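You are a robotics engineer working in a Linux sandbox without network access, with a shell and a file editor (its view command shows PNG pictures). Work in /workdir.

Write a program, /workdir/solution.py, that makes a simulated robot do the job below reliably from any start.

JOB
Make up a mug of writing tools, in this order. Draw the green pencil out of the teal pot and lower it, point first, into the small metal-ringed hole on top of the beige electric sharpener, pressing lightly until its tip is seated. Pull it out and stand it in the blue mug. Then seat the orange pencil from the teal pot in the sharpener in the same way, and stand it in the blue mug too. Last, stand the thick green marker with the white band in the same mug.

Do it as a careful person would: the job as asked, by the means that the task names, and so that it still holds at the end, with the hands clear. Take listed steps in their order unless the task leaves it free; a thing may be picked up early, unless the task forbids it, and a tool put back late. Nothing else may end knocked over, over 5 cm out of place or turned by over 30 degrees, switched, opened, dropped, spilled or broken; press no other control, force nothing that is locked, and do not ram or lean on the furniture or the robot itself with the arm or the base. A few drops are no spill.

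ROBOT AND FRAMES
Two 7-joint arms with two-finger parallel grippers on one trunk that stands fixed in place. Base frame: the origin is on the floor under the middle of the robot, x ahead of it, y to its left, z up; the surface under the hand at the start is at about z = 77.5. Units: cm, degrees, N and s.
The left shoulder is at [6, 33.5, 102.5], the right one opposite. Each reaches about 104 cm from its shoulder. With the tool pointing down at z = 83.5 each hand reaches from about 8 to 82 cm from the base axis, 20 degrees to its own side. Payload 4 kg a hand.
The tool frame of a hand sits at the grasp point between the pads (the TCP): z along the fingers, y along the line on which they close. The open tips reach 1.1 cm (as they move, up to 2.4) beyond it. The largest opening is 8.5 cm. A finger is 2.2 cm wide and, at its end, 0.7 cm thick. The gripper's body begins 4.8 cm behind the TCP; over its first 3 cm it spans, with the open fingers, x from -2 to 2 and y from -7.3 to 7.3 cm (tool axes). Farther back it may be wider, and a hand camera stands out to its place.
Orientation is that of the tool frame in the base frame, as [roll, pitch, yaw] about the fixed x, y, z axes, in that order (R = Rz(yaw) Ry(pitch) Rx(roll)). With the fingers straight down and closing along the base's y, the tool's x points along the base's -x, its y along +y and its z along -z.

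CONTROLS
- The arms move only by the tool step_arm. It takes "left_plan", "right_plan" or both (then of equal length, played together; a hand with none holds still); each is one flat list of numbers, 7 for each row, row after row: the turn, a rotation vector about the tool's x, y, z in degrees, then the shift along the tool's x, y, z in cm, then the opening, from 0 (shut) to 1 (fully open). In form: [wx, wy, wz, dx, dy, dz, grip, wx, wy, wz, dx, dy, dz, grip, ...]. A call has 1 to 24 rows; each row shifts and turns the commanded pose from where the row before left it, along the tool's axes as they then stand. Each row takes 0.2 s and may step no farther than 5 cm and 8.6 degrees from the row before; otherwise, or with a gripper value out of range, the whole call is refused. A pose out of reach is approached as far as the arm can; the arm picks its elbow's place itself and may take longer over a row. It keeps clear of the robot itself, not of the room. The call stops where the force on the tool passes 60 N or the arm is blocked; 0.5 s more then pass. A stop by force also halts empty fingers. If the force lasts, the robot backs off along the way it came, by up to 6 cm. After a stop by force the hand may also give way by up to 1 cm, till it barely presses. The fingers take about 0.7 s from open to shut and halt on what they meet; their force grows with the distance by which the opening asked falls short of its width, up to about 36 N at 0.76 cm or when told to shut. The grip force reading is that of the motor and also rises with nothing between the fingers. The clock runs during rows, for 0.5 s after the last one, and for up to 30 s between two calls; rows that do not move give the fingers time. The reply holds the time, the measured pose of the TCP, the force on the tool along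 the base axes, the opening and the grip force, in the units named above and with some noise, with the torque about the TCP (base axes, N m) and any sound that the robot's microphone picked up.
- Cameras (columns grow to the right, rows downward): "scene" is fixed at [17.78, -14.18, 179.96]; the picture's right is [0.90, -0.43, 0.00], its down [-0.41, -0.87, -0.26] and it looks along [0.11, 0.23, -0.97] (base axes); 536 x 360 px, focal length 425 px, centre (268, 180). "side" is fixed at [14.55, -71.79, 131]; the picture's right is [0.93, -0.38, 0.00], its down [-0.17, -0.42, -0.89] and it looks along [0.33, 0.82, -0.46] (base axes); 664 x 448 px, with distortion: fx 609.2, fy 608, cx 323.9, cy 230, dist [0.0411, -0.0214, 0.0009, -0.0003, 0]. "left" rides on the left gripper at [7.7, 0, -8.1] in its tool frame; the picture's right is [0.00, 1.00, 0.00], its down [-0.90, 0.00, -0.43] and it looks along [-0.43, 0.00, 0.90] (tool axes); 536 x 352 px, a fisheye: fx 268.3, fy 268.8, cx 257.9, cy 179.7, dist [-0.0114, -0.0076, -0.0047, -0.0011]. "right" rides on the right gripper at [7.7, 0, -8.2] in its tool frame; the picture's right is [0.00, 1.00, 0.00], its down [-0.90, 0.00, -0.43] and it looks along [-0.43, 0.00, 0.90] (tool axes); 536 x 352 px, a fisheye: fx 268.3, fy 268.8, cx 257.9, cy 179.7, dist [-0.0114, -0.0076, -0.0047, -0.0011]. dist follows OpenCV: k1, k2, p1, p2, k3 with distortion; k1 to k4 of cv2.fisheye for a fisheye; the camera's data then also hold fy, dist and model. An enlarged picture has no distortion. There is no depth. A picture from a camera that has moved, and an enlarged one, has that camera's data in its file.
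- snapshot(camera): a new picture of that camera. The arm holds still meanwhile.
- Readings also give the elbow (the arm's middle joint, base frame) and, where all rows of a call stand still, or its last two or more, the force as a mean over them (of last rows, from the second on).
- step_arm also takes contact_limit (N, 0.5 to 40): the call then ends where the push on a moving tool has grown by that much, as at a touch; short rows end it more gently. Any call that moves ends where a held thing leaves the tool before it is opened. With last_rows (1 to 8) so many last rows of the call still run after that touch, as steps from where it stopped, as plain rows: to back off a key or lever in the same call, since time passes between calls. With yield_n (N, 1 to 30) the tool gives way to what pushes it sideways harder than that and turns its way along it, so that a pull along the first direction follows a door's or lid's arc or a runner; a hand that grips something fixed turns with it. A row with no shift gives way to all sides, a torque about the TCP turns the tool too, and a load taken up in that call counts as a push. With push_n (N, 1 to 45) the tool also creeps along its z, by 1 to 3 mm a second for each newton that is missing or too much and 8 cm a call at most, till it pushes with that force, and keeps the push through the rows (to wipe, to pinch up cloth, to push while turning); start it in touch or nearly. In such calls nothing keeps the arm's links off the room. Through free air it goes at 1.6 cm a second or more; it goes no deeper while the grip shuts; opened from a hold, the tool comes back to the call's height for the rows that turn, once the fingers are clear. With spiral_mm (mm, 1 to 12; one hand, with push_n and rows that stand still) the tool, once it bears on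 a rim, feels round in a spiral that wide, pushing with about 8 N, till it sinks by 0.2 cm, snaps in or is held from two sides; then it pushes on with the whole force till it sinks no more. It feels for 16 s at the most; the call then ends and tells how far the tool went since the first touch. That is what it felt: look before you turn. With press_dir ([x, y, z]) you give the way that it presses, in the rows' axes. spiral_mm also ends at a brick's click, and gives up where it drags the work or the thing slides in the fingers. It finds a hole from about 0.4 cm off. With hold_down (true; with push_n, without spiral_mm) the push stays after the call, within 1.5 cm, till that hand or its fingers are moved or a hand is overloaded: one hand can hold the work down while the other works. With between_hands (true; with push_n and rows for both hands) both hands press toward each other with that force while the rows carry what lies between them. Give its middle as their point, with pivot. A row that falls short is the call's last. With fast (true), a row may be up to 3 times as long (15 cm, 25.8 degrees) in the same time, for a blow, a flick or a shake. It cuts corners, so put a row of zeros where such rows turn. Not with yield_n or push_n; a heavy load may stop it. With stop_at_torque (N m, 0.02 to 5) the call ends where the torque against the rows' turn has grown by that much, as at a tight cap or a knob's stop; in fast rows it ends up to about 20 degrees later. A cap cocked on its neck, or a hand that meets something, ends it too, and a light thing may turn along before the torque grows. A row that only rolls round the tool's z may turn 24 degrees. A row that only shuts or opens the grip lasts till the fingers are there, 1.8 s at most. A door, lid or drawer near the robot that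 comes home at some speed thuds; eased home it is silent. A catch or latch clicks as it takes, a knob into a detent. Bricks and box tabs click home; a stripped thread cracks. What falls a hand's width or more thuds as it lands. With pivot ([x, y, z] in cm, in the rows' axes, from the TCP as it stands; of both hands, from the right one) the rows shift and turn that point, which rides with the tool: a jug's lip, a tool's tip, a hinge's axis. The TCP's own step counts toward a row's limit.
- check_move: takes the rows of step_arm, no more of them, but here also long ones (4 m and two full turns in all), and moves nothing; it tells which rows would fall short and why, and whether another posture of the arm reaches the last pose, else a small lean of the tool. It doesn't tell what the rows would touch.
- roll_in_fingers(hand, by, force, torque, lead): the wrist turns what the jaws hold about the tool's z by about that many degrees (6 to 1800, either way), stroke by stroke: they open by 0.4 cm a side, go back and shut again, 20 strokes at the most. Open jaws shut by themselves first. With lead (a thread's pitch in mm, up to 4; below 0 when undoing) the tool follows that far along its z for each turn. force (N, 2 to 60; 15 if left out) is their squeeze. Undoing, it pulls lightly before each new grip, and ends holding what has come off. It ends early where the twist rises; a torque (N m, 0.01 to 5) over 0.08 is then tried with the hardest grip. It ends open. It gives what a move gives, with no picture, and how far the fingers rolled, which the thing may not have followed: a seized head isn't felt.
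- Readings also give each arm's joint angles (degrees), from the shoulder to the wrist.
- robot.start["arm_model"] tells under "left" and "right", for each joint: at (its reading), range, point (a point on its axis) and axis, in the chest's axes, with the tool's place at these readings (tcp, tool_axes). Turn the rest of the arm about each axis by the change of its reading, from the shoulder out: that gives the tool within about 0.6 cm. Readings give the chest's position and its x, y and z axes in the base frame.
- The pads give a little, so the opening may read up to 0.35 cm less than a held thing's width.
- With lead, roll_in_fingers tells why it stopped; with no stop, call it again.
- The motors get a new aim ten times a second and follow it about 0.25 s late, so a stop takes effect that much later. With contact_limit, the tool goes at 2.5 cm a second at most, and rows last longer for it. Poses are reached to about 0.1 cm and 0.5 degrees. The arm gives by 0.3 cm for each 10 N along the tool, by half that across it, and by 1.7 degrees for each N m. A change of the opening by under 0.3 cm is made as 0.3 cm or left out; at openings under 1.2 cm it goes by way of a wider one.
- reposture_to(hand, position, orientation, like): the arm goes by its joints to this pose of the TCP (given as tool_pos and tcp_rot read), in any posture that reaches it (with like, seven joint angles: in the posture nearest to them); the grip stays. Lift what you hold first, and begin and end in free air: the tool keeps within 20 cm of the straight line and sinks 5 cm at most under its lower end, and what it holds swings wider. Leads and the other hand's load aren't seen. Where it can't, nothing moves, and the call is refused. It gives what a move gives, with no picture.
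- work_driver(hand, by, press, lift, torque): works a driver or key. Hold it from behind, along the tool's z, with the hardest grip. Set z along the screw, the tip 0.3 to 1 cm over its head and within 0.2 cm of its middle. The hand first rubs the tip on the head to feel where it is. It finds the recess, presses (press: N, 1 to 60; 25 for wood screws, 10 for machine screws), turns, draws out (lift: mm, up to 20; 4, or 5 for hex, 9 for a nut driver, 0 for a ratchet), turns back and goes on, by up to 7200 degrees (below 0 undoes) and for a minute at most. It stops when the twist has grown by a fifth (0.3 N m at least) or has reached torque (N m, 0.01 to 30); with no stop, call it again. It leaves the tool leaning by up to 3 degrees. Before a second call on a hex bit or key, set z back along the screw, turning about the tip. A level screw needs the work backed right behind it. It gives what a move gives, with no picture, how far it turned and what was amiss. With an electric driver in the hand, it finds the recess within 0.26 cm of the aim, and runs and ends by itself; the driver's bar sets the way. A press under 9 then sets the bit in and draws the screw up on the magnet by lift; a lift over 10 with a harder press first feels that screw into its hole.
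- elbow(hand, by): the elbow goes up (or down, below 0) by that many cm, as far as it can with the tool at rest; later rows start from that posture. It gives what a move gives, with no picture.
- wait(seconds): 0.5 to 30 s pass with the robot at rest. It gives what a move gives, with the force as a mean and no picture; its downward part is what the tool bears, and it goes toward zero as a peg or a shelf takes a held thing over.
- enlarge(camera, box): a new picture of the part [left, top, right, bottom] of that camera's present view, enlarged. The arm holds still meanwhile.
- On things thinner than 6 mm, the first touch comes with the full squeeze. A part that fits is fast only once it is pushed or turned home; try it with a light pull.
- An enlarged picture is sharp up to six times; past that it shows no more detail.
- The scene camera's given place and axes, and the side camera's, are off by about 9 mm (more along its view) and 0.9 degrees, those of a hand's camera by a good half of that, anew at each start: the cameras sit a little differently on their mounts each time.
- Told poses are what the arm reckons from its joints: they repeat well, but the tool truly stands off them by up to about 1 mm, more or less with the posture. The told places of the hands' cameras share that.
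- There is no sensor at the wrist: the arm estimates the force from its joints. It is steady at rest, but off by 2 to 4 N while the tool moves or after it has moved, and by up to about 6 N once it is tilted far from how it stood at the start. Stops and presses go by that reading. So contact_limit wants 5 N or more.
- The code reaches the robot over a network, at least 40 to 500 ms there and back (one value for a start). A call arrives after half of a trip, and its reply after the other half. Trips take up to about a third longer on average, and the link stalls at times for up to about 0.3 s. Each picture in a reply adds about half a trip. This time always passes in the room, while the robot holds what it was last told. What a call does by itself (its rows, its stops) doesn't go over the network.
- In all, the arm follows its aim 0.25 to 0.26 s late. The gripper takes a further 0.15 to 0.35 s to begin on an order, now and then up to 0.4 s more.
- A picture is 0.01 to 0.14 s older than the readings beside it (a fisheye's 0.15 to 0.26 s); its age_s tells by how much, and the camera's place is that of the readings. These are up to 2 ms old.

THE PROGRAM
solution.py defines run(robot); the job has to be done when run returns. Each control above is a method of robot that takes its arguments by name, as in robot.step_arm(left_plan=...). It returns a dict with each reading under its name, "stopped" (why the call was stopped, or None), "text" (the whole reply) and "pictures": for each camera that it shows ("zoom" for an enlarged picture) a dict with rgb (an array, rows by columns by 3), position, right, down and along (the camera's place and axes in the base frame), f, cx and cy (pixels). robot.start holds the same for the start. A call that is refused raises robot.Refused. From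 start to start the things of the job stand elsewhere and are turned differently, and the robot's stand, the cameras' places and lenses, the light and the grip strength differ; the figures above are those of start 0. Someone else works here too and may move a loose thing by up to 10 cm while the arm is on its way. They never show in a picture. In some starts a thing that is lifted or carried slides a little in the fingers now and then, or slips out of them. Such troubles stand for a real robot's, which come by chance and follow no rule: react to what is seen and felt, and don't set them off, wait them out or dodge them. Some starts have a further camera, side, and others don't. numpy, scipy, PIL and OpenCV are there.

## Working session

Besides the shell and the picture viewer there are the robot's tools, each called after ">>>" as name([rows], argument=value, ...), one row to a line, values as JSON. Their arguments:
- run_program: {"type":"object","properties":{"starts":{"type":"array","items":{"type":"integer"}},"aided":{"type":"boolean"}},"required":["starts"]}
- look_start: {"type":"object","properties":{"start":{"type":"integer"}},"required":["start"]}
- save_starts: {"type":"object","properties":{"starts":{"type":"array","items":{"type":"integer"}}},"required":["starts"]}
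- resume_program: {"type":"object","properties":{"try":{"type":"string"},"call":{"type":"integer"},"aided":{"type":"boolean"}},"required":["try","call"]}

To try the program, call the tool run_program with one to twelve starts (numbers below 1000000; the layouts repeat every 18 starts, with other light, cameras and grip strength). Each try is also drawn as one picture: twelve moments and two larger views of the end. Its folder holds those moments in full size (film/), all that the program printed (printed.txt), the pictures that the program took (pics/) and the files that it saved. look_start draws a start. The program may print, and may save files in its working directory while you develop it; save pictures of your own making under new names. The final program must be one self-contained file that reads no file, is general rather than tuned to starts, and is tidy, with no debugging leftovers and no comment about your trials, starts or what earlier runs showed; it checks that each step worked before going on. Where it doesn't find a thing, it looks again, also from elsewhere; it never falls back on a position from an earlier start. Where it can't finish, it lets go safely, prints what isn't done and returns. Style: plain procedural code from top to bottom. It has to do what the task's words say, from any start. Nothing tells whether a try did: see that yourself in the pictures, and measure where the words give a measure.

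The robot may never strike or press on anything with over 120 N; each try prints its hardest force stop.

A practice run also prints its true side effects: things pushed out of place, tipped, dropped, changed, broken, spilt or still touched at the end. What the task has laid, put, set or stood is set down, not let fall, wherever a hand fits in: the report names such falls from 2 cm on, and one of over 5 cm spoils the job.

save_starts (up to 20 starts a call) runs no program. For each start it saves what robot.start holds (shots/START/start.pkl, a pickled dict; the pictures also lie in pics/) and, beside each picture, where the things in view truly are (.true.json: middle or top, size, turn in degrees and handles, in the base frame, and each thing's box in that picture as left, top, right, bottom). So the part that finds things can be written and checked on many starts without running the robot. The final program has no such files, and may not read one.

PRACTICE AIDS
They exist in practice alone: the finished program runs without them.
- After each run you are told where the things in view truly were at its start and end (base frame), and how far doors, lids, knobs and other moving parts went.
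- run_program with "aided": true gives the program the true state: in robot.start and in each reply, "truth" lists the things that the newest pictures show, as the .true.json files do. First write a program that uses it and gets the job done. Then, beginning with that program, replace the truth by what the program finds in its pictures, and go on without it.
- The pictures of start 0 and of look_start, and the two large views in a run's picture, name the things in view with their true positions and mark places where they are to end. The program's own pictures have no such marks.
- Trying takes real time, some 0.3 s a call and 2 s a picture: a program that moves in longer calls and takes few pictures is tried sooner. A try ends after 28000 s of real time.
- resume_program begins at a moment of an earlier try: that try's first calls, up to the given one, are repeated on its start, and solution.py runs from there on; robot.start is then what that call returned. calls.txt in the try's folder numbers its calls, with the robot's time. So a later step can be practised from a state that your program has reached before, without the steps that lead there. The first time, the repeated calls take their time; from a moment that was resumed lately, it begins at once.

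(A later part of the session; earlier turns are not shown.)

```bash
cd /workdir && sed -n 1,470p solution.py
```

```text
"""Make up a mug of writing tools.

The right hand does the work. The left hand carries a second camera, and
fetches a thing that has come to lie beyond the right hand's reach.
Lengths are in cm, angles in degrees and forces in N, all in the base frame.
A pose is a pair: the place of the TCP and the matrix of the tool's axes.
A rod (a pencil or the marker) is a pair: its lower tip and the unit vector
from there towards its upper end.
"""
import contextlib
import itertools

import cv2
import numpy as np
from scipy.ndimage import map_coordinates
from scipy.optimize import least_squares
from scipy.spatial.transform import Rotation

UP = np.array([0.0, 0.0, 1.0])

DESK = 77.5
TRAVEL_HEIGHT = DESK + 20.5
BACK_ROW_X, BACK_ROW_TOP = 60.0, DESK + 16.0
LOOKOUTS = [np.array([x, y, DESK + 5.0]) for x in (35.0, 65.0) for y in (-35.0, -10.0, 15.0, 40.0)]

PARKING = {"left": [(42.0, 66.0), (45.0, 58.0), (45.0, 30.0)], "right": [(45.0, -45.0), (45.0, -30.0)]}

POT = {"name": "pot", "colour": "teal", "radius": 4.0, "bore": 3.6, "rim": DESK + 10.0, "floor": DESK + 0.5}
MUG = {"name": "mug", "colour": "blue", "radius": 3.9, "bore": 3.5, "rim": DESK + 9.5, "floor": DESK + 0.7}
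MUG_HANDLE = 7.7
SHARPENER_TOP = DESK + 10.0
SEAT_DEPTH, SEAT_FORCE = 5.0, 4.0
RING_HEIGHT, RING_RADIUS, RING_WIDTH = SHARPENER_TOP + 0.1, 1.15, 0.56
# How much bluer than its housing the ring looks, on the scale of COLOURS.
RING_CONTRAST = 0.04

# "paint" lists the coloured stretches, measured from the tip.
PENCIL = {"length": 17.6, "radius": 0.38, "paint": [(1.7, 16.0)]}
GREEN_PENCIL = dict(PENCIL, name="green pencil", colour="green")
ORANGE_PENCIL = dict(PENCIL, name="orange pencil", colour="orange")
MARKER = {"name": "marker", "colour": "green", "length": 13.0, "radius": 0.75,
          "paint": [(0.0, 6.7), (10.2, 13.0)]}
JOB = [GREEN_PENCIL, ORANGE_PENCIL, MARKER]

# How far from its tip a rod is gripped, and the angle between it and the fingers.
STANDING_GRIP, STANDING_SLANT = 14.8, 32.0
LYING_GRIP, LYING_SLANT = 12.4, 45.0
# How much wider than a rod the fingers stand to take it off the desk, and to let it go.
LYING_PLAY, RELEASE_PLAY = 2.6, 1.6
FULL_OPENING, FINGER_REACH, FINGER_WIDTH = 8.5, 2.4, 2.2
LEAN_IN_CUP, OFF_THE_RIM = 9.0, 0.35

# Limits on log(red / green) and log(blue / green), relative to the colour of the desk.
COLOURS = {
    "green": ((-1.0, -0.2), (-0.7, -0.06)),
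    "teal": ((-1.5, -0.25), (0.0, 0.27)),
    "blue": ((-1.5, -0.06), (0.36, 1.5)),
    "orange": ((0.24, 0.62), (-1.5, -0.22)),
    "pink": ((0.19, 0.5), (-0.08, 0.17)),
}

worker, watcher = "right", "left"
link = {}       # the robot and its latest readings
arms = {}       # for each hand: its opening, its reach and its camera
world = {}      # where the pot, the mug, the pencils in them and the sharpener's ring were seen
held = {}       # the thing in the hand, its rod in tool axes, and how often that was in doubt


class Setback(Exception):
    """A step did not work out, so things have to be looked at afresh."""


class NotFound(Setback):
    """A thing was looked for all over the desk in vain."""


# ---------------------------------------------------------------- geometry

def unit(v):
    return np.asarray(v, float) / np.linalg.norm(v)


def apart(a, b):
    return float(np.linalg.norm(np.asarray(a) - b))


def heading(azimuth):
    a = np.radians(azimuth)
    return np.stack([np.cos(a), np.sin(a), np.zeros_like(a)], -1)


def azimuth_of(v):
    return float(np.degrees(np.arctan2(v[1], v[0])))


def leaning(azimuth, lean):
    return heading(azimuth) * np.sin(np.radians(lean)) + UP * np.cos(np.radians(lean))


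def angle_between(a, b):
    return float(np.degrees(np.arctan2(np.linalg.norm(np.cross(a, b)), np.dot(a, b))))


def at_height(point, z):
    return np.array([point[0], point[1], z])


def turn_onto(a, b):
    """The smallest rotation that takes direction a to direction b."""
    axis = np.cross(a, b)
    axis = axis / max(np.linalg.norm(axis), 1e-9)
    return Rotation.from_rotvec(axis * angle_between(a, b), degrees=True).as_matrix()


def pointing(azimuth, tilt):
    """Tool axes with the fingers tilted from straight down towards an azimuth, camera behind."""
    z, y = leaning(azimuth, 180.0 - tilt), heading(azimuth + 90.0)
    return np.column_stack([np.cross(y, z), y, z])


def shifted(pose, offset):
    return pose[0] + offset, pose[1]


def in_room(rod, pose):
    return pose[0] + pose[1] @ rod[0], pose[1] @ rod[1]


def in_tool(rod, pose):
    return pose[1].T @ (rod[0] - pose[0]), pose[1].T @ rod[1]


def ends(thing, rod):
    return rod[0], rod[0] + thing["length"] * rod[1]


def lying_at(thing, middle, up):
    return middle - up * thing["length"] / 2, up


def holding_pose(grip, rod, azimuth):
    """The pose that puts a gripped rod (in tool axes) where the other rod is."""
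    axes = pointing(azimuth, angle_between(-grip[1], UP))
    axes = turn_onto(axes @ grip[1], rod[1]) @ axes
    return rod[0] - axes @ grip[0], axes


def level_axes(gripped_up, up):
    """Tool axes that turn a gripped rod to a direction, with the hand on top and the fingers closing level."""
    closing = -np.sign(gripped_up[0]) * unit(np.cross(UP, up))
    return Rotation.align_vectors([up, closing], [gripped_up, [0.0, 1.0, 0.0]])[0].as_matrix()


def fingertip_drop(axes):
    """How far the shut fingers reach below the TCP."""
    return FINGER_REACH * -axes[2, 2] + FINGER_WIDTH / 2 * abs(axes[2, 0])


def lying_grasp(rod, along=LYING_GRIP, slant=LYING_SLANT):
    """The pose that takes a lying rod from above; with a slant over 0 the camera is on the side of the tip."""
    axes, point = level_axes(-leaning(0.0, slant), rod[1]), rod[0] + along * rod[1]
    return at_height(point, max(DESK + 0.12, point[2] - 1.0) + fingertip_drop(axes)), axes


def roll_between(start, goal):
    """The turn about the tool's z, in radians, that is left once that axis has been swung over."""
    swung = turn_onto(start[:, 2], goal[:, 2]) @ start
    return Rotation.from_matrix(swung.T @ goal).as_rotvec()[2]


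def straight_path(start, goal, step=3.0, long_way=False):
    """Poses from just after start to goal; the tool rolls the short or the long way round."""
    swing = Rotation.from_matrix(turn_onto(start[1][:, 2], goal[1][:, 2]))
    roll = roll_between(start[1], goal[1])
    roll -= long_way * np.sign(roll) * 2 * np.pi
    count = int(max(apart(start[0], goal[0]) / step, np.degrees(np.hypot(swing.magnitude(), roll)) / 7.5)) + 1
    return [(start[0] + share * (goal[0] - start[0]),
             Rotation.from_rotvec(share * swing.as_rotvec()).as_matrix() @ start[1]
             @ Rotation.from_rotvec(share * roll * UP).as_matrix())
            for share in np.arange(1, count + 1) / count]


def path_through(poses, step=3.0):
    return [pose for a, b in zip(poses, poses[1:]) for pose in straight_path(a, b, step)]


def closest_to_lines(origins, directions):
    """The point nearest to several lines, and its distance from each."""
    across = [np.eye(3) - np.outer(d, d) for d in directions]
    point = np.linalg.lstsq(sum(across), sum(a @ o for a, o in zip(across, origins)), rcond=None)[0]
    return point, np.array([np.linalg.norm(a @ (point - o)) for a, o in zip(across, origins)])


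def distance_to_segment(points, a, b):
    share = np.clip((points - a) @ (b - a) / np.dot(b - a, b - a), 0, 1)
    return np.linalg.norm(points - a - share[..., None] * (b - a), axis=-1)


# ---------------------------------------------------------------- keeping clear

def hand_balls(opening):
    """Balls (x, y, z, radius) in tool axes that cover the fingers, the camera and the wrist."""
    balls = [(8.3, 0.0, -9.5, 2.9), (5.0, 0.0, -11.0, 2.5), (-5.5, 0.0, -10.0, 2.0)]
    balls += [(0.0, 0.0, z, 4.6) for z in range(-11, -33, -4)]
    for side in (-1, 1):
        balls += [(x, side * (opening / 2 + 0.35), z, 0.55) for x in (-0.6, 0.6) for z in (1.8, 0.6, -0.6)]
        balls += [(0.0, side * (opening / 2 + 1.4), z, 1.5) for z in (-2.2, -4.0)]
        balls += [(0.0, side * y, -6.8, 2.3) for y in (1.5, 4.5)] + [(5.5, side * 2.5, -17.5, 3.0)]
    return np.array(balls)


def rod_balls(thing, rod):
    return np.array([[*(rod[0] + along * rod[1]), thing["radius"]] for along in np.linspace(0, thing["length"], 16)])


def swept(balls, poses):
    return np.vstack([np.column_stack([place + balls[:, :3] @ axes.T, balls[:, 3]]) for place, axes in poses])


def gap_to_pencils(balls, pencils):
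    gaps = [distance_to_segment(balls[:, :3], foot, top) - balls[:, 3] - PENCIL["radius"] for foot, top in pencils]
    return float(np.min(gaps)) if gaps else np.inf


def gap_to_block(balls, aside, top):
    """The smallest gap between the balls and a block on the desk that they stand aside of by so much."""
    above = balls[:, 2] - top
    gaps = np.where((aside > 0) & (above > 0), np.hypot(aside, above), np.maximum(aside, above))
    return float(np.min(gaps - balls[:, 3]))


def gap_to_cups(balls):
    outlines = ((POT, POT["radius"], POT["rim"]), (MUG, MUG["radius"], MUG["rim"]), (MUG, MUG_HANDLE, MUG["rim"] - 1.5))
    return min(gap_to_block(balls, np.linalg.norm(balls[:, :2] - world[cup["name"]][:2], axis=1) - radius, top)
               for cup, radius, top in outlines)


def gap_to_machines(balls):
    return gap_to_block(balls, BACK_ROW_X - balls[:, 0], BACK_ROW_TOP)


def gap_to_furniture(balls):
    return min(gap_to_cups(balls), gap_to_machines(balls))


def standing_pencils():
    return [(world[name] + foot, world[name] + top) for name, pencils in world["pencils"].items()
            for foot, top in pencils]


def forget_pencil(top):
    world["pencils"] = {name: [(foot, end) for foot, end in pencils if apart(world[name] + end, top) > 0.8]
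                        for name, pencils in world["pencils"].items()}


# ---------------------------------------------------------------- moving the arms

def command(name, **arguments):
    try:
        reply = getattr(link["robot"], name)(**arguments)
    except link["robot"].Refused as refusal:
        raise Setback(f"{name} was refused: {refusal}")
    link["readings"].update(reply)
    return reply


def persist(step, tries=3):
    """Tries a step till it goes through; tells whether it did."""
    for _ in range(tries):
        try:
            step()
            return True
        except Setback as setback:
            print(setback)
    return False


def tool_pose(hand=None):
    readings, hand = link["readings"], hand or worker
    return (np.array(readings[hand + "_tool_pos"], float),
            Rotation.from_euler("xyz", readings[hand + "_tcp_rot"], degrees=True).as_matrix())


def rows_along(hand, path):
    poses = [tool_pose(hand)] + path
    return np.array([[*Rotation.from_matrix(a[1].T @ b[1]).as_rotvec(degrees=True), *(a[1].T @ (b[0] - a[0])),
                      arms[hand]["opening"] / FULL_OPENING] for a, b in zip(poses, poses[1:])])


def follow(hand, path, **limits):
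    """Moves along a path; gives the reason if the arm was stopped on the way."""
    rows = rows_along(hand, path)
    for first in range(0, len(rows), 24):
        plan = {hand + "_plan": rows[first:first + 24].ravel().tolist()}
        stopped = command("step_arm", **plan, **limits)["stopped"]
        if stopped:
            return stopped
    return None


def complete(hand, path, **limits):
    stopped = follow(hand, path, **limits)
    if stopped or apart(tool_pose(hand)[0], path[-1][0]) > 1.5:
        raise Setback(stopped or f"the {hand} hand fell short")


def move_to(pose, step=3.0, **limits):
    complete(worker, straight_path(tool_pose(), pose, step), **limits)


def feel_along(offset, step, force=5.0):
    """Moves the hand slowly by an offset; tells whether it met something on the way."""
    path = straight_path(tool_pose(), shifted(tool_pose(), offset), step)
    return follow(worker, path, contact_limit=force) is not None


def set_opening(opening):
    arms[worker]["opening"] = opening
    follow(worker, [tool_pose()] * 2)


def upward_force(seconds=0.5):
    return command("wait", seconds=seconds)[worker + "_mean force"][2]


def arm_azimuth(point):
    return azimuth_of(point - arms[worker]["shoulder"])


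def wrist_place(hand, pose):
    return pose[0] - arms[hand]["hand_length"] * pose[1][:, 2]


def within_arms_length(hand, poses):
    arm = arms[hand]
    return all(25.5 < apart(wrist_place(hand, pose), arm["shoulder"]) < arm["length"] - 1.5 for pose in poses)


def wrist_angles(hand, pose):
    """About how far the wrist is bent and how far it is rolled at a pose, with the elbow on top."""
    reach = wrist_place(hand, pose) - arms[hand]["shoulder"]
    bend = np.arccos(min(np.linalg.norm(reach) / arms[hand]["length"], 1.0))
    forearm = pose[1].T @ Rotation.from_rotvec(bend * unit(np.cross(UP, reach))).apply(reach)
    return angle_between(forearm, UP), azimuth_of(forearm)


def awkwardness(poses):
    """Grows from 0 as the wrist nears the trunk, or gets so straight that its joints have to spin."""
    bend = min(wrist_angles(worker, pose)[0] for pose in poses)
    ahead = min(wrist_place(worker, pose)[0] for pose in poses)
    return max(0.0, 40.0 - bend) / 10.0 + max(0.0, 18.0 - ahead) / 4.0


def in_reach(hand, path):
    picked = [path[i] for i in np.unique(np.rint(np.linspace(0, len(path) - 1, 24)).astype(int))]
    try:
        reply = link["robot"].check_move(**{hand + "_plan": rows_along(hand, picked).ravel().tolist()})
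    except link["robot"].Refused:
        return False
    return "every row is in reach" in reply["text"]


def raised(hand, pose, load=None):
    """The pose, lifted as far as needed for the hand and its load to pass over everything."""
    balls = hand_balls(arms[hand]["opening"])
    if load:
        balls = np.vstack([balls, rod_balls(load["thing"], load["rod"])])
    balls = swept(balls, [pose])
    return shifted(pose, UP * max(0.0, world["travel_height"] - np.min(balls[:, 2] - balls[:, 3])))


def high_path(hand, goal, long_way):
    start = tool_pose(hand)
    poses = [start] + straight_path(start, goal, long_way=long_way)
    poses = [start] + [raised(hand, pose, held if hand == worker else None) for pose in poses] + [goal]
    distinct = [b for a, b in zip(poses, poses[1:]) if apart(a[0], b[0]) + apart(a[1], b[1]) > 1e-3]
    return path_through([start] + (distinct or [goal]), 4.0)


def ways_round(hand, goal):
    """The two ways to roll the wrist to the goal, the one that suits its last joint first."""
    start = tool_pose(hand)
    rolls = [wrist_angles(hand, pose)[1] for pose in [start] + straight_path(start, goal)]
    long_first = abs(np.unwrap([link["readings"][hand + "_joint angles"][6], *rolls], period=360.0)[-1]) > 180.0
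    return long_first, not long_first


def first_route(hand, numbered_plans):
    for number, plan in numbered_plans:
        for long_way in ways_round(hand, plan[0]):
            path = high_path(hand, plan[0], long_way)
            if in_reach(hand, path + path_through(plan)):
                return number, path
    return None


def unwind_arm():
    """Takes the working arm to an easy posture high over the desk."""
    move_to(shifted(raised(worker, tool_pose(), held), 6.0 * UP))
    place = np.array([42.0, 0.15 * arms[worker]["shoulder"][1], DESK + (40.0 if held else 32.0)])
    azimuth = arm_azimuth(place)
    command("reposture_to", hand=worker, position=place.tolist(),
            orientation=Rotation.from_matrix(pointing(azimuth + 42.0, 25.0)).as_euler("xyz", degrees=True).tolist(),
            like=[azimuth - 18.0, 10.0, 0.0, 95.0, -20.0, 60.0, -120.0])


def travel(hand, plans):
    """Goes over everything to the start of the first plan whose poses are all in reach; gives its number."""
    plans = [(number, plan) for number, plan in enumerate(plans) if within_arms_length(hand, plan)][:24]
    angles = link["readings"][hand + "_joint angles"]
    if hand == worker and (angles[5] < 0.0 or abs(angles[0]) > 120.0):
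        with contextlib.suppress(Setback):
            unwind_arm()
    elif hand == worker and abs(angles[2]) > 25.0:
        command("elbow", hand=hand, by=25.0)
    route = first_route(hand, plans[:4] if hand == worker else plans)
    if plans and not route and hand == worker:
        unwind_arm()
        route = first_route(hand, plans)
    if not route:
        raise Setback(f"the {hand} hand cannot reach")
    complete(hand, route[1])
    return route[0]


def park(hand):
    places = [np.array([x, y, DESK + 41.0]) for x, y in PARKING[hand]]
    if apart(tool_pose(hand)[0], places[0]) > 2.0:
        travel(hand, [[(place, pointing(50.0, 0.0))] for place in places])


def swap_hands():
    global worker, watcher
    worker, watcher = watcher, worker


# ---------------------------------------------------------------- reading pictures

def project(view, points):
    offset = np.asarray(points, float) - view["position"]
    depth = np.maximum(offset @ view["along"], 1e-3)
    x, y = offset @ view["right"] / depth, offset @ view["down"] / depth
    radius = np.hypot(x, y) + 1e-9
    scale = 1.0
    if view.get("model") == "fisheye":
        t = np.arctan(radius)
        scale = t * np.polyval([*view["dist"][::-1], 1.0], t * t) / radius
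    return np.stack([view["cx"] + view["f"] * x * scale,
                     view["cy"] + view.get("fy", view["f"]) * y * scale], -1)


def sight_line(view, pixel):
    return unit(view["along"] + view["right"] * (pixel[0] - view["cx"]) / view["f"]
                + view["down"] * (pixel[1] - view["cy"]) / view["f"])


def sample(view, image, points):
    """The image's values where the points appear; NaN outside the picture."""
    pixels = project(view, points)
    values = map_coordinates(image, pixels.reshape(-1, 2).T[::-1], order=1, cval=np.nan)
    return values.reshape(pixels.shape[:-1])


def mean_seen(values, least=0.3):
    """Mean over the last axis of the values that are in the picture; 0 where too few are."""
    seen = np.isfinite(values).sum(-1)
    return np.nansum(values, -1) / np.maximum(seen, 1) * (seen >= least * values.shape[-1])


def with_colours(picture, desk_colour):
```

```bash
cd /workdir && sed -n 470,960p solution.py
```

```text
def with_colours(picture, desk_colour):
    logs = np.log(cv2.GaussianBlur(picture["rgb"].astype(np.float32), (0, 0), 1.0) + 6)
    return dict(picture, redness=logs[..., 0] - logs[..., 1] - np.float32(desk_colour[0]),
                blueness=logs[..., 2] - logs[..., 1] - np.float32(desk_colour[1]))


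def colour_mask(view, colour):
    mask = np.ones_like(view["redness"])
    for image, (low, high) in zip((view["redness"], view["blueness"]), COLOURS[colour]):
        mask *= np.clip(0.5 + np.minimum(image - low, high - image) / 0.08, 0, 1)
    return mask


def level_grid(centre, half, step):
    ticks = np.arange(-half, half + step / 2, step)
    x, y = np.meshgrid(ticks, ticks)
    return centre + np.stack([x, y, np.zeros_like(x)], -1)


def best_on_grid(score, centre, half, steps):
    """The level point near centre with the highest score, searched coarse to fine."""
    for step in steps:
        grid = level_grid(centre, half, step).reshape(-1, 3)
        scores = score(grid)
        centre, half = grid[np.argmax(scores)], 1.5 * step
    return centre, float(scores.max())


def find_cup(cup, view, around, reach):
    """The centre of the pot's or the mug's rim and how well it fits, or None."""
    paint = colour_mask(view, cup["colour"])
    edge = np.clip((view["blueness"] - 0.11) / 0.2, 0, 1) * (view["redness"] < 0.05)
    radius, rim = cup["radius"], cup["rim"]
    turns = np.arange(0.0, 360.0, 10.0)
    front, back = np.cos(np.radians(turns)) > 0.4, np.cos(np.radians(turns)) < 0.1

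    def score(centres):
        to_camera = view["position"] - centres
        spokes = heading(np.degrees(np.arctan2(to_camera[:, 1], to_camera[:, 0]))[:, None] + turns)

        def circle(image, r, below=0.0, part=slice(None)):
            return sample(view, image, centres[:, None] + r * spokes[:, part] - below * UP)

        wall = sum(mean_seen(circle(paint, radius, below, front)) for below in (0.5, 3.0)) / 2
        outside = mean_seen(circle(paint, radius + 0.6, 0.0, back))
        if cup is POT:
            return mean_seen(circle(paint, radius - 0.25)) + wall / 2 - outside - mean_seen(
                circle(paint, radius + 1.5, 0.0, back))
        lip = np.maximum(circle(edge, radius - 0.05), circle(edge, radius + 0.1))
        inside = np.maximum(circle(edge, radius - 0.35), circle(edge, radius - 0.9))
        return mean_seen(lip - inside, 0.4) + wall / 3 - outside / 2

    centre, best = best_on_grid(score, at_height(around, rim), reach, (0.25, 0.07))
    return (centre, best) if best > 0.45 else None


def find_ring(view, around, reach):
    """The centre of the sharpener's grey ring, or None."""
    grey = np.clip(view["blueness"], -0.1, 0.25)
    spokes = heading(np.arange(0.0, 360.0, 7.5))

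    def score(centres):
        def circle(r):
            return sample(view, grey, centres[:, None] + r * spokes)

        edge = RING_WIDTH / 2
        ring = (circle(RING_RADIUS - edge / 2) + circle(RING_RADIUS + edge / 2)) / 2
        beside = np.maximum(circle(RING_RADIUS - 2 * edge), circle(RING_RADIUS + 2 * edge))
        return mean_seen(np.clip((ring - beside) / RING_CONTRAST, -1, 1), 0.6)

    centre, best = best_on_grid(score, at_height(around, RING_HEIGHT), reach, (0.2, 0.05))
    if best < 0.48:
        return None
    radii = np.arange(0.5, 1.85, 0.02)
    for _ in range(3):
        profile = sample(view, grey, centre + radii[None, :, None] * spokes[:, None])
        inside = np.abs(radii - RING_RADIUS) < RING_WIDTH / 4
        level = np.median(profile[:, inside], axis=1, keepdims=True)
        housing = np.median(profile[:, radii > 1.65], axis=1, keepdims=True)
        usable = (level - housing)[:, 0] > RING_CONTRAST / 2
        if usable.sum() < len(spokes) / 2:
            return None
        on_ring = np.clip((profile - housing) / (level - housing + 1e-6), 0, 1)[usable]
        outer = RING_RADIUS + 0.02 * on_ring[:, radii > RING_RADIUS].sum(1)
        inner = RING_RADIUS - 0.02 * on_ring[:, radii < RING_RADIUS].sum(1)
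        along = spokes[usable, :2]
        stretch = np.column_stack([along[:, 0] ** 2 - along[:, 1] ** 2, along[:, 0] * along[:, 1]])
        fit = least_squares(lambda p: along @ p[:2] + p[2] + stretch @ p[3:] - (outer + inner) / 2,
                            [0, 0, RING_RADIUS, 0, 0], loss="cauchy", f_scale=0.02)
        centre = centre + [*fit.x[:2], 0.0]
    return centre, best


def disc(radius):
    return cv2.getStructuringElement(cv2.MORPH_ELLIPSE, (2 * int(radius) + 1,) * 2)


def eraser_pixels(view, around):
    size = 0.7 * view["f"] / apart(view["position"], around)
    mask = cv2.morphologyEx((colour_mask(view, "pink") > 0.5).astype(np.uint8), cv2.MORPH_OPEN, disc(0.2 * size))
    _, _, stats, centres = cv2.connectedComponentsWithStats(mask)
    return [centre for (_, _, width, height, area), centre in zip(stats[1:], centres[1:])
            if 0.3 * size ** 2 < area and max(width, height) < 2.3 * size]


def find_erasers(views, around, slack):
    """Erasers near a point that several views agree on: (place, {view number: pixel}) each."""
    pixels = [eraser_pixels(view, around) for view in views]
    found = []
    for i, j in itertools.combinations(range(len(views)), 2):
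        for a, b in itertools.product(pixels[i], pixels[j]):
            point, misses = closest_to_lines([views[i]["position"], views[j]["position"]],
                                             [sight_line(views[i], a), sight_line(views[j], b)])
            if misses.max() > slack or apart(point[:2], around[:2]) > 11 or abs(point[2] - around[2]) > 7:
                continue
            seen = {}
            for k, view in enumerate(views):
                limit = 2 * slack * view["f"] / apart(view["position"], point)
                near = min(pixels[k], key=lambda p: apart(p, project(view, point)), default=None)
                if near is not None and apart(near, project(view, point)) < limit:
                    seen[k] = tuple(near)
            if len(seen) >= max(2, len(views) - 2):
                point, misses = closest_to_lines([views[k]["position"] for k in seen],
                                                 [sight_line(views[k], p) for k, p in seen.items()])
                found.append((misses.mean() / slack - len(seen), point, seen))
    erasers, used = [], set()
    for _, point, seen in sorted(found, key=lambda f: f[0]):
        if not used & set(seen.items()):
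            erasers.append((point, seen))
            used |= set(seen.items())
    return erasers


def remounted(view, error):
    """The view of a hand camera that sits off its told place by a shift and a turn in tool axes."""
    turn = Rotation.from_rotvec(view["tool"] @ error[3:], degrees=True)
    return dict(view, position=view["position"] + view["tool"] @ error[:3],
                **{axis: turn.apply(view[axis]) for axis in ("right", "down", "along")})


def fit_mount(views, erasers):
    """The mount error that makes the views agree on the erasers, and the misfit that is left."""
    def misses(error):
        moved = [remounted(view, error) for view in views]
        return np.concatenate([
            closest_to_lines([moved[k]["position"] for k in seen],
                             [sight_line(moved[k], p) for k, p in seen.items()])[1]
            for _, seen in erasers])

    fit = least_squares(lambda e: np.r_[misses(e) / 0.06, e / 0.4], np.zeros(6), loss="soft_l1")
    return fit.x, float(np.median(misses(fit.x)))


def trace_rod(thing, view, rod, stretch, slack):
    """Finds a rod's paint beside where it is expected.

    stretch is the part to look at, measured from the tip; slack is how far aside each end of
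    that part may lie. Gives points on the seen centre line: (first paint, last paint).
    Where something else of the same colour makes the rod look too wide, that line is not fitted.
    """
    tip, up = rod
    across = unit(np.cross(up, tip - view["position"]))
    step, radius = 0.04, thing["radius"]
    along = np.arange(stretch[0], stretch[1], 0.1)
    half = int((max(slack) + 2.5 * radius) / step)
    aside = step * np.arange(-half, half + 1)
    strip = np.nan_to_num(sample(view, colour_mask(view, thing["colour"]),
                                 tip + along[:, None, None] * up + aside[None, :, None] * across))

    offsets = step * np.arange(-int(2 * radius / step), int(2 * radius / step) + 1)
    core, flank = np.abs(offsets) < 0.8 * radius, np.abs(offsets) > 1.35 * radius
    ridge = cv2.filter2D(strip, -1, (core / core.sum() - flank / flank.sum())[None])
    share = (along - along[0]) / (along[-1] - along[0])
    pairs = np.array(list(itertools.product(*(np.arange(-s, s + 0.01, 0.12) for s in slack))))
    lines = pairs[:, :1] * (1 - share) + pairs[:, 1:] * share
    rows = np.arange(len(along))
    line = lines[np.argmax(ridge[rows, np.rint(lines / step).astype(int) + half].sum(1))]

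    for _ in range(2):
        band = strip * (np.abs(aside - line[:, None]) < 1.7 * radius)
        width = band.sum(1) * step
        painted = (width > radius) & (ridge[rows, np.rint(line / step).astype(int).clip(-half, half) + half] > 0.3)
        if painted.sum() < 25:
            return None
        alone = painted & (width <= max(2 * radius + 0.12, np.percentile(width[painted], 30)))
        middle = band[alone] @ aside / band[alone].sum(1)
        fit = least_squares(lambda p: np.polyval(p, along[alone]) - middle,
                            np.polyfit(along, line, 1), loss="cauchy", f_scale=0.03)
        line = np.polyval(fit.x, along)
    solid = np.flatnonzero(np.convolve(painted, np.ones(7), "valid") == 7)
    if len(solid) == 0:
        return None
    return [tip + along[i] * up + line[i] * across for i in (solid[0], solid[-1] + 6)]


def line_from_traces(traces, guess):
    """The line that several (view, trace) pairs show: its point nearest to the guessed tip, and its direction."""
    normals = np.array([unit(np.cross(a - view["position"], b - view["position"])) for view, (a, b) in traces])
    up = np.linalg.svd(normals)[2][-1]
    up = up * np.sign(up @ guess[1])
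    levels = [normal @ view["position"] for normal, (view, _) in zip(normals, traces)]
    return np.linalg.lstsq(np.vstack([normals, up]), [*levels, up @ guess[0]], rcond=None)[0], up


def along_line(line, view, point):
    """How far along the line the camera's sight line through the point passes it."""
    sight = unit(point - view["position"])
    return float((closest_to_lines([line[0], point], [line[1], sight])[0] - line[0]) @ line[1])


def refined(thing, views, guess, stretch):
    """The rod as its paint shows it in several views, if that agrees with the guess; else the guess."""
    traces = [(view, trace_rod(thing, view, guess, stretch, (0.6, 0.4))) for view in views]
    traces = [(view, trace) for view, trace in traces if trace]
    if len(traces) < 2:
        return guess
    rod = line_from_traces(traces, guess)
    agrees = apart(ends(thing, rod)[1], ends(thing, guess)[1]) < 0.5 and angle_between(rod[1], guess[1]) < 6
    return rod if agrees else guess


def find_standing(thing, cup, views, erasers):
    """The rod of the pencil of this colour that stands in the cup under one of the erasers, or None."""
    masks = [colour_mask(view, thing["colour"]) for view in views]
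    ups = level_grid(UP, 1.0, 0.04).reshape(-1, 3)
    ups /= np.linalg.norm(ups, axis=1, keepdims=True)
    best, guess, shaft = 0.6, None, thing["length"] - 0.3
    for eraser in erasers:
        feet = eraser - shaft * ups - at_height(world[cup["name"]], cup["floor"])
        inside = (np.linalg.norm(feet[:, :2], axis=1) < cup["radius"] + 1.0) & (np.abs(feet[:, 2]) < 1.5)
        points = eraser - ups[:, None] * np.arange(2.5, 7.5, 0.5)[:, None]
        scores = [mean_seen(sample(view, mask, points)) for view, mask in zip(views, masks)]
        scores = inside * np.average(np.sort(scores, axis=0), axis=0, weights=[0.2] + [1.0] * (len(views) - 1))
        if scores.max() > best:
            best, up = scores.max(), unit(ups[scores > scores.max() - 0.02].mean(0))
            guess = (eraser - shaft * up, up)
    return guess and refined(thing, views, guess, (9.5, 16.0))


def marker_stands_in(cup, views):
    """Whether the views agree on something thick and green that sticks out of the cup."""
    points = np.vstack([level_grid(at_height(world[cup["name"]], cup["floor"] + z), 6.0, 0.25).reshape(-1, 3)
                        for z in (9.8, 10.6, 11.4)])
    spokes = 0.8 * MARKER["radius"] * heading(np.arange(0.0, 360.0, 30.0))[:, :2]
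    scores = [mean_seen(sample(view, colour_mask(view, MARKER["colour"]),
                               points[:, None] + spokes @ np.array([view["right"], view["down"]])))
              for view in views]
    return np.mean(scores, axis=0).max() > 0.72


def is_painted(thing, along):
    return np.any([(along > a) & (along < b) for a, b in thing["paint"]], axis=0)


def find_lying(thing, view, around, reach):
    """The middle of a rod that lies on the desk and the direction away from its tip, or None."""
    step, radius, length = 0.2, thing["radius"], thing["length"]
    grid = level_grid(at_height(around, DESK + radius), reach + length / 2, step)
    paint, pink = (np.nan_to_num(sample(view, cv2.blur(colour_mask(view, colour), (2, 2)), grid))
                   for colour in (thing["colour"], "pink"))
    if paint.sum() * step ** 2 < 3:
        return None
    kernel = level_grid(np.zeros(3), step * int(length / 2 / step + 6), step)
    best, found = 0.55, None
    for azimuth in np.arange(0.0, 360.0, 3.0):
        along = kernel @ heading(azimuth) + length / 2
        aside = np.abs(kernel @ heading(azimuth + 90))
        on_rod, core = (along > 0) & (along < length), aside < 0.75 * radius
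        painted = core & is_painted(thing, along)
        bare = core & ~painted & (along > -1) & (along < length + 1)
        flank = on_rod & (aside > 1.3 * radius) & (aside < 1.3 * radius + 0.6)
        score = cv2.filter2D(paint, -1, painted / painted.sum() - flank / flank.sum() - 0.5 * bare / bare.sum())
        if thing is not MARKER:
            eraser = core & on_rod & (along > length - 0.7)
            score += 0.2 * cv2.filter2D(pink, -1, eraser / eraser.sum())
        place = np.unravel_index(np.argmax(score), score.shape)
        if score[place] > best:
            best, found = score[place], (grid[place], heading(azimuth))
    return found


def find_loose(thing, views, around):
    """The rod of a thing near a point, however it lies or leans, or None.

    Lines are tried through pairs of points at which several views show thin streaks of its colour.
    """
    step, radius, length = 0.3, thing["radius"], thing["length"]
    streaks = [cv2.morphologyEx(colour_mask(view, thing["colour"]), cv2.MORPH_TOPHAT,
                                disc(2.5 * radius * view["f"] / apart(view["position"], around))) for view in views]
    grid = np.vstack([level_grid(at_height(around, DESK + z), 18.0, step).reshape(-1, 3)
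                      for z in np.arange(radius, 22.0, step)])
    votes = sum(sample(view, streak, grid) > 0.5 for view, streak in zip(views, streaks))
    cloud, odds = grid[votes > 1], 12.0 ** votes[votes > 1]
    if len(cloud) < 20:
        return None
    pinks = [colour_mask(view, "pink") for view in views]
    marks, along = np.arange(-1.5, length + 1.5, step), np.arange(-length - 1.5, length + 1.5, step)
    painted, eraser = is_painted(thing, marks), (marks > length - 0.8) & (marks < length) & (thing is not MARKER)
    best, guess = 0.72, None
    for a, b in np.random.default_rng(0).choice(cloud, (1500, 2), p=odds / odds.sum()):
        if not 2.5 < apart(a, b) < length:
            continue
        up, ridges, pink = unit(b - a), [], 0.0
        points = a + along[:, None] * up
        for view, streak, mask in zip(views, streaks, pinks):
            across = 1.8 * radius * unit(np.cross(up, a - view["position"]))
            left, middle, right = np.nan_to_num([sample(view, streak, points + side * across) for side in (-1, 0, 1)])
            ridges.append(middle - np.maximum(left, right))
            pink = pink + np.nan_to_num(sample(view, mask, points))
        seen = np.sort(ridges, axis=0)[-3:].mean(0) * (points[:, 2] > DESK - 0.3)
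        scores = np.correlate(seen, (painted - 0.5 * ~painted) / painted.sum()) + 0.02 * np.correlate(pink, eraser)
        if scores.max() > best:
            best, guess = scores.max(), (points[np.argmax(scores)] - marks[0] * up, up)
    return guess and refined(thing, views, guess, (0.0, length))


# ---------------------------------------------------------------- looking round

def look(hand, points, margin):
    """An enlarged picture of the points and their surroundings, from where the hand is."""
    command("wait", seconds=0.5)
    (place, axes), camera = tool_pose(hand), arms[hand]["camera"]
    points = (np.atleast_2d(points) - place) @ axes
    pixels = project(camera, points)
    spare = margin * camera["f"] / np.linalg.norm(points - camera["position"], axis=1, keepdims=True)
    size = np.array(camera["rgb"].shape[1::-1])
    low = np.clip((pixels - spare).min(0), 0, size - 40)
    high = np.clip((pixels + spare).max(0), low + 40, size)
    picture = command("enlarge", camera=hand, box=[int(edge) for edge in (*low, *high)])["pictures"]["zoom"]
    return remounted(with_colours(dict(picture, tool=axes), arms[hand]["desk_colour"]), arms[hand]["mount_error"])


def aiming_pose(hand, target, azimuth, tilt, distance, beside=0.0):
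    axes, camera = pointing(azimuth, tilt), arms[hand]["camera"]
    return target + beside * axes[:, 1] - axes @ (camera["position"] + distance * camera["along"]), axes


def look_at(target, turn, tilt, distance, margin):
    """A picture of the target, with the hand turned by about so much from the arm's direction.

    A held thing hides the middle of the picture, so with one the camera aims beside the target.
    """
    choices = sorted(itertools.product(range(0, 50, 10), (0, -15, 15, -30, -50)), key=lambda c: c[0] + abs(c[1]) / 2)
    azimuth, beside = arm_azimuth(target) + turn, 13.0 if held else 0.0
    poses = [aiming_pose(worker, target, azimuth + aside, tilt + flatter, distance, beside)
             for flatter, aside in choices]
    travel(worker, [[raised(worker, pose, held)] for pose in poses])
    if not held and arms[worker]["opening"] < FULL_OPENING:
        set_opening(FULL_OPENING)
    return look(worker, target, margin)


def lookouts_from(place):
    return sorted(LOOKOUTS, key=lambda spot: apart(spot[:2], place[:2]))


def search(find, first):
    """Looks over the desk, nearest lookout first, till a second and closer look confirms a find."""
    park(watcher)
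    lookouts = [at_height(first, DESK + 5.0)] + lookouts_from(first)
    for spot, (turn, tilt) in itertools.product(lookouts, ((40, -10), (90, 5))):
        try:
            found = find(look_at(spot, turn, tilt, 40.0, 19.0), spot, 17.0)
            found = found and find(look_at(found[0], turn + 20, tilt, 32.0, 11.0), found[0], 3.0)
        except Setback:
            check_grip()
            continue
        if found:
            return found
    return None


def search_for_cup(cup, first):
    found = search(lambda *where: find_cup(cup, *where), first)
    if not found:
        raise NotFound(f"the {cup['name']} is not to be seen")
    world[cup["name"]] = found[0]


def search_for_ring(first):
    found = search(find_ring, first)
    if not found:
        raise NotFound("the sharpener is not to be seen")
    world["ring"] = found[0]


def views_round(cup, stations, tolerance):
    """Pictures of a cup from several sides, all taken while it stood in one place."""
    for _ in range(4):
        views, centres = [], []
        for station in stations:
            views.append(look_at(world[cup["name"]] + 4.0 * UP, *station, 10.0))
            found = find_cup(cup, views[-1], world[cup["name"]], 3.0)
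            if not found or (centres and apart(found[0], centres[0]) > tolerance):
                search_for_cup(cup, world[cup["name"]])
                break
            centres.append(found[0])
        else:
            world[cup["name"]] = np.mean(centres, axis=0)
            return views
    raise Setback(f"the {cup['name']} does not keep still")


def calibrate_camera():
    """Finds how the working hand's camera sits on its mount, from the erasers in the pot."""
    for turn in (0, 12, 24):
        arms[worker]["mount_error"] = np.zeros(6)
        stations = [(20 + turn, -8, 28.0), (25 + turn, 25, 20.0), (60 + turn, 5, 32.0),
                    (100 + turn, 25, 22.0), (110, -8, 22.0)]
        views, error = views_round(POT, stations, 3.5), np.zeros(6)
        for slack in (1.0, 0.4, 0.2):
            erasers = find_erasers([remounted(view, error) for view in views], world["pot"] + 7.5 * UP, slack)
            if len(erasers) < 3:
                break
            error, misfit = fit_mount(views, erasers)
        else:
            if misfit < 0.06:
                arms[worker]["mount_error"] = error
                return
    raise Setback("the hand's camera could not be calibrated")


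def inspect(cup, turn=0):
    """Looks at a cup from three sides and notes the pencils in it; gives the views and their erasers."""
    widest = np.interp(apart(world[cup["name"]][:2], arms[worker]["shoulder"][:2]), [55.0, 82.0], [102.0, 55.0])
    turns = np.linspace(15.0, widest, 3) + turn
    views = views_round(cup, list(zip(turns, (22, 14, 22), (27.0,) * 3)), 1.2)
    centre, other = world[cup["name"]], world["pot" if cup is MUG else "mug"]
    erasers = [point for point, _ in find_erasers(views, centre + 7.5 * UP, 0.25)]
    pencils = []
    for top in (point - centre for point in erasers if apart(point[:2], centre[:2]) < apart(point[:2], other[:2])):
        on_rim = heading(azimuth_of(top)) * (cup["bore"] - PENCIL["radius"])
        pencils.append((top + unit(on_rim - top) * PENCIL["length"], top + 0.3 * UP))
    world["pencils"][cup["name"]] = pencils
    return views, erasers


def find_in_cup(thing, cup, views, erasers):
    """Whether the thing stands in the cup, and its rod if it is a pencil."""
    if thing is MARKER:
        return cup is MUG and marker_stands_in(cup, views), None
    rod = find_standing(thing, cup, views, erasers)
    return rod is not None, rod


def missing_from_mug():
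    sight = inspect(MUG)
    return [thing for thing in JOB if not find_in_cup(thing, MUG, *sight)[0]]


def measure_loose(thing, spot):
    """The rod of a thing near the spot as views from four sides show it, or None."""
    spot, views = at_height(spot, DESK + 6.0), []
    for turn, tilt in ((-10, 15), (25, -20), (70, 15), (120, 5)):
        with contextlib.suppress(Setback):
            views.append(look_at(spot, turn, tilt, 36.0, 17.0))
    return find_loose(thing, views, spot) if len(views) > 2 else None


def search_desk(thing, near):
    """The rod of a thing that is in neither cup, or None."""
    found = search(lambda *where: find_lying(thing, *where), near)
    if not found:
        return next(filter(None, (measure_loose(thing, spot) for spot in [near] + lookouts_from(near)[:3])), None)
    undisturbed = thing is MARKER and not world["tried"]
    return (None if undisturbed else measure_loose(thing, found[0])) or lying_at(thing, *found)


def locate(thing, cups, near):
    """Where the thing is: the cup that it stands in (None if in neither) and its rod."""
    for turn in (0, 18):
        for cup in cups:
            inside, rod = find_in_cup(thing, cup, *inspect(cup, turn))
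            if inside:
                return cup, rod
        rod = search_desk(thing, near)
        if rod:
            return None, rod
        cups = (MUG, POT)
    raise NotFound(f"the {thing['name']} is not to be seen")


# ---------------------------------------------------------------- picking up

def held_rod():
    return in_room(held["rod"], tool_pose())


def gripping(thing):
    return -0.4 < link["readings"][worker + "_width"] - 2 * thing["radius"] < 0.3
```

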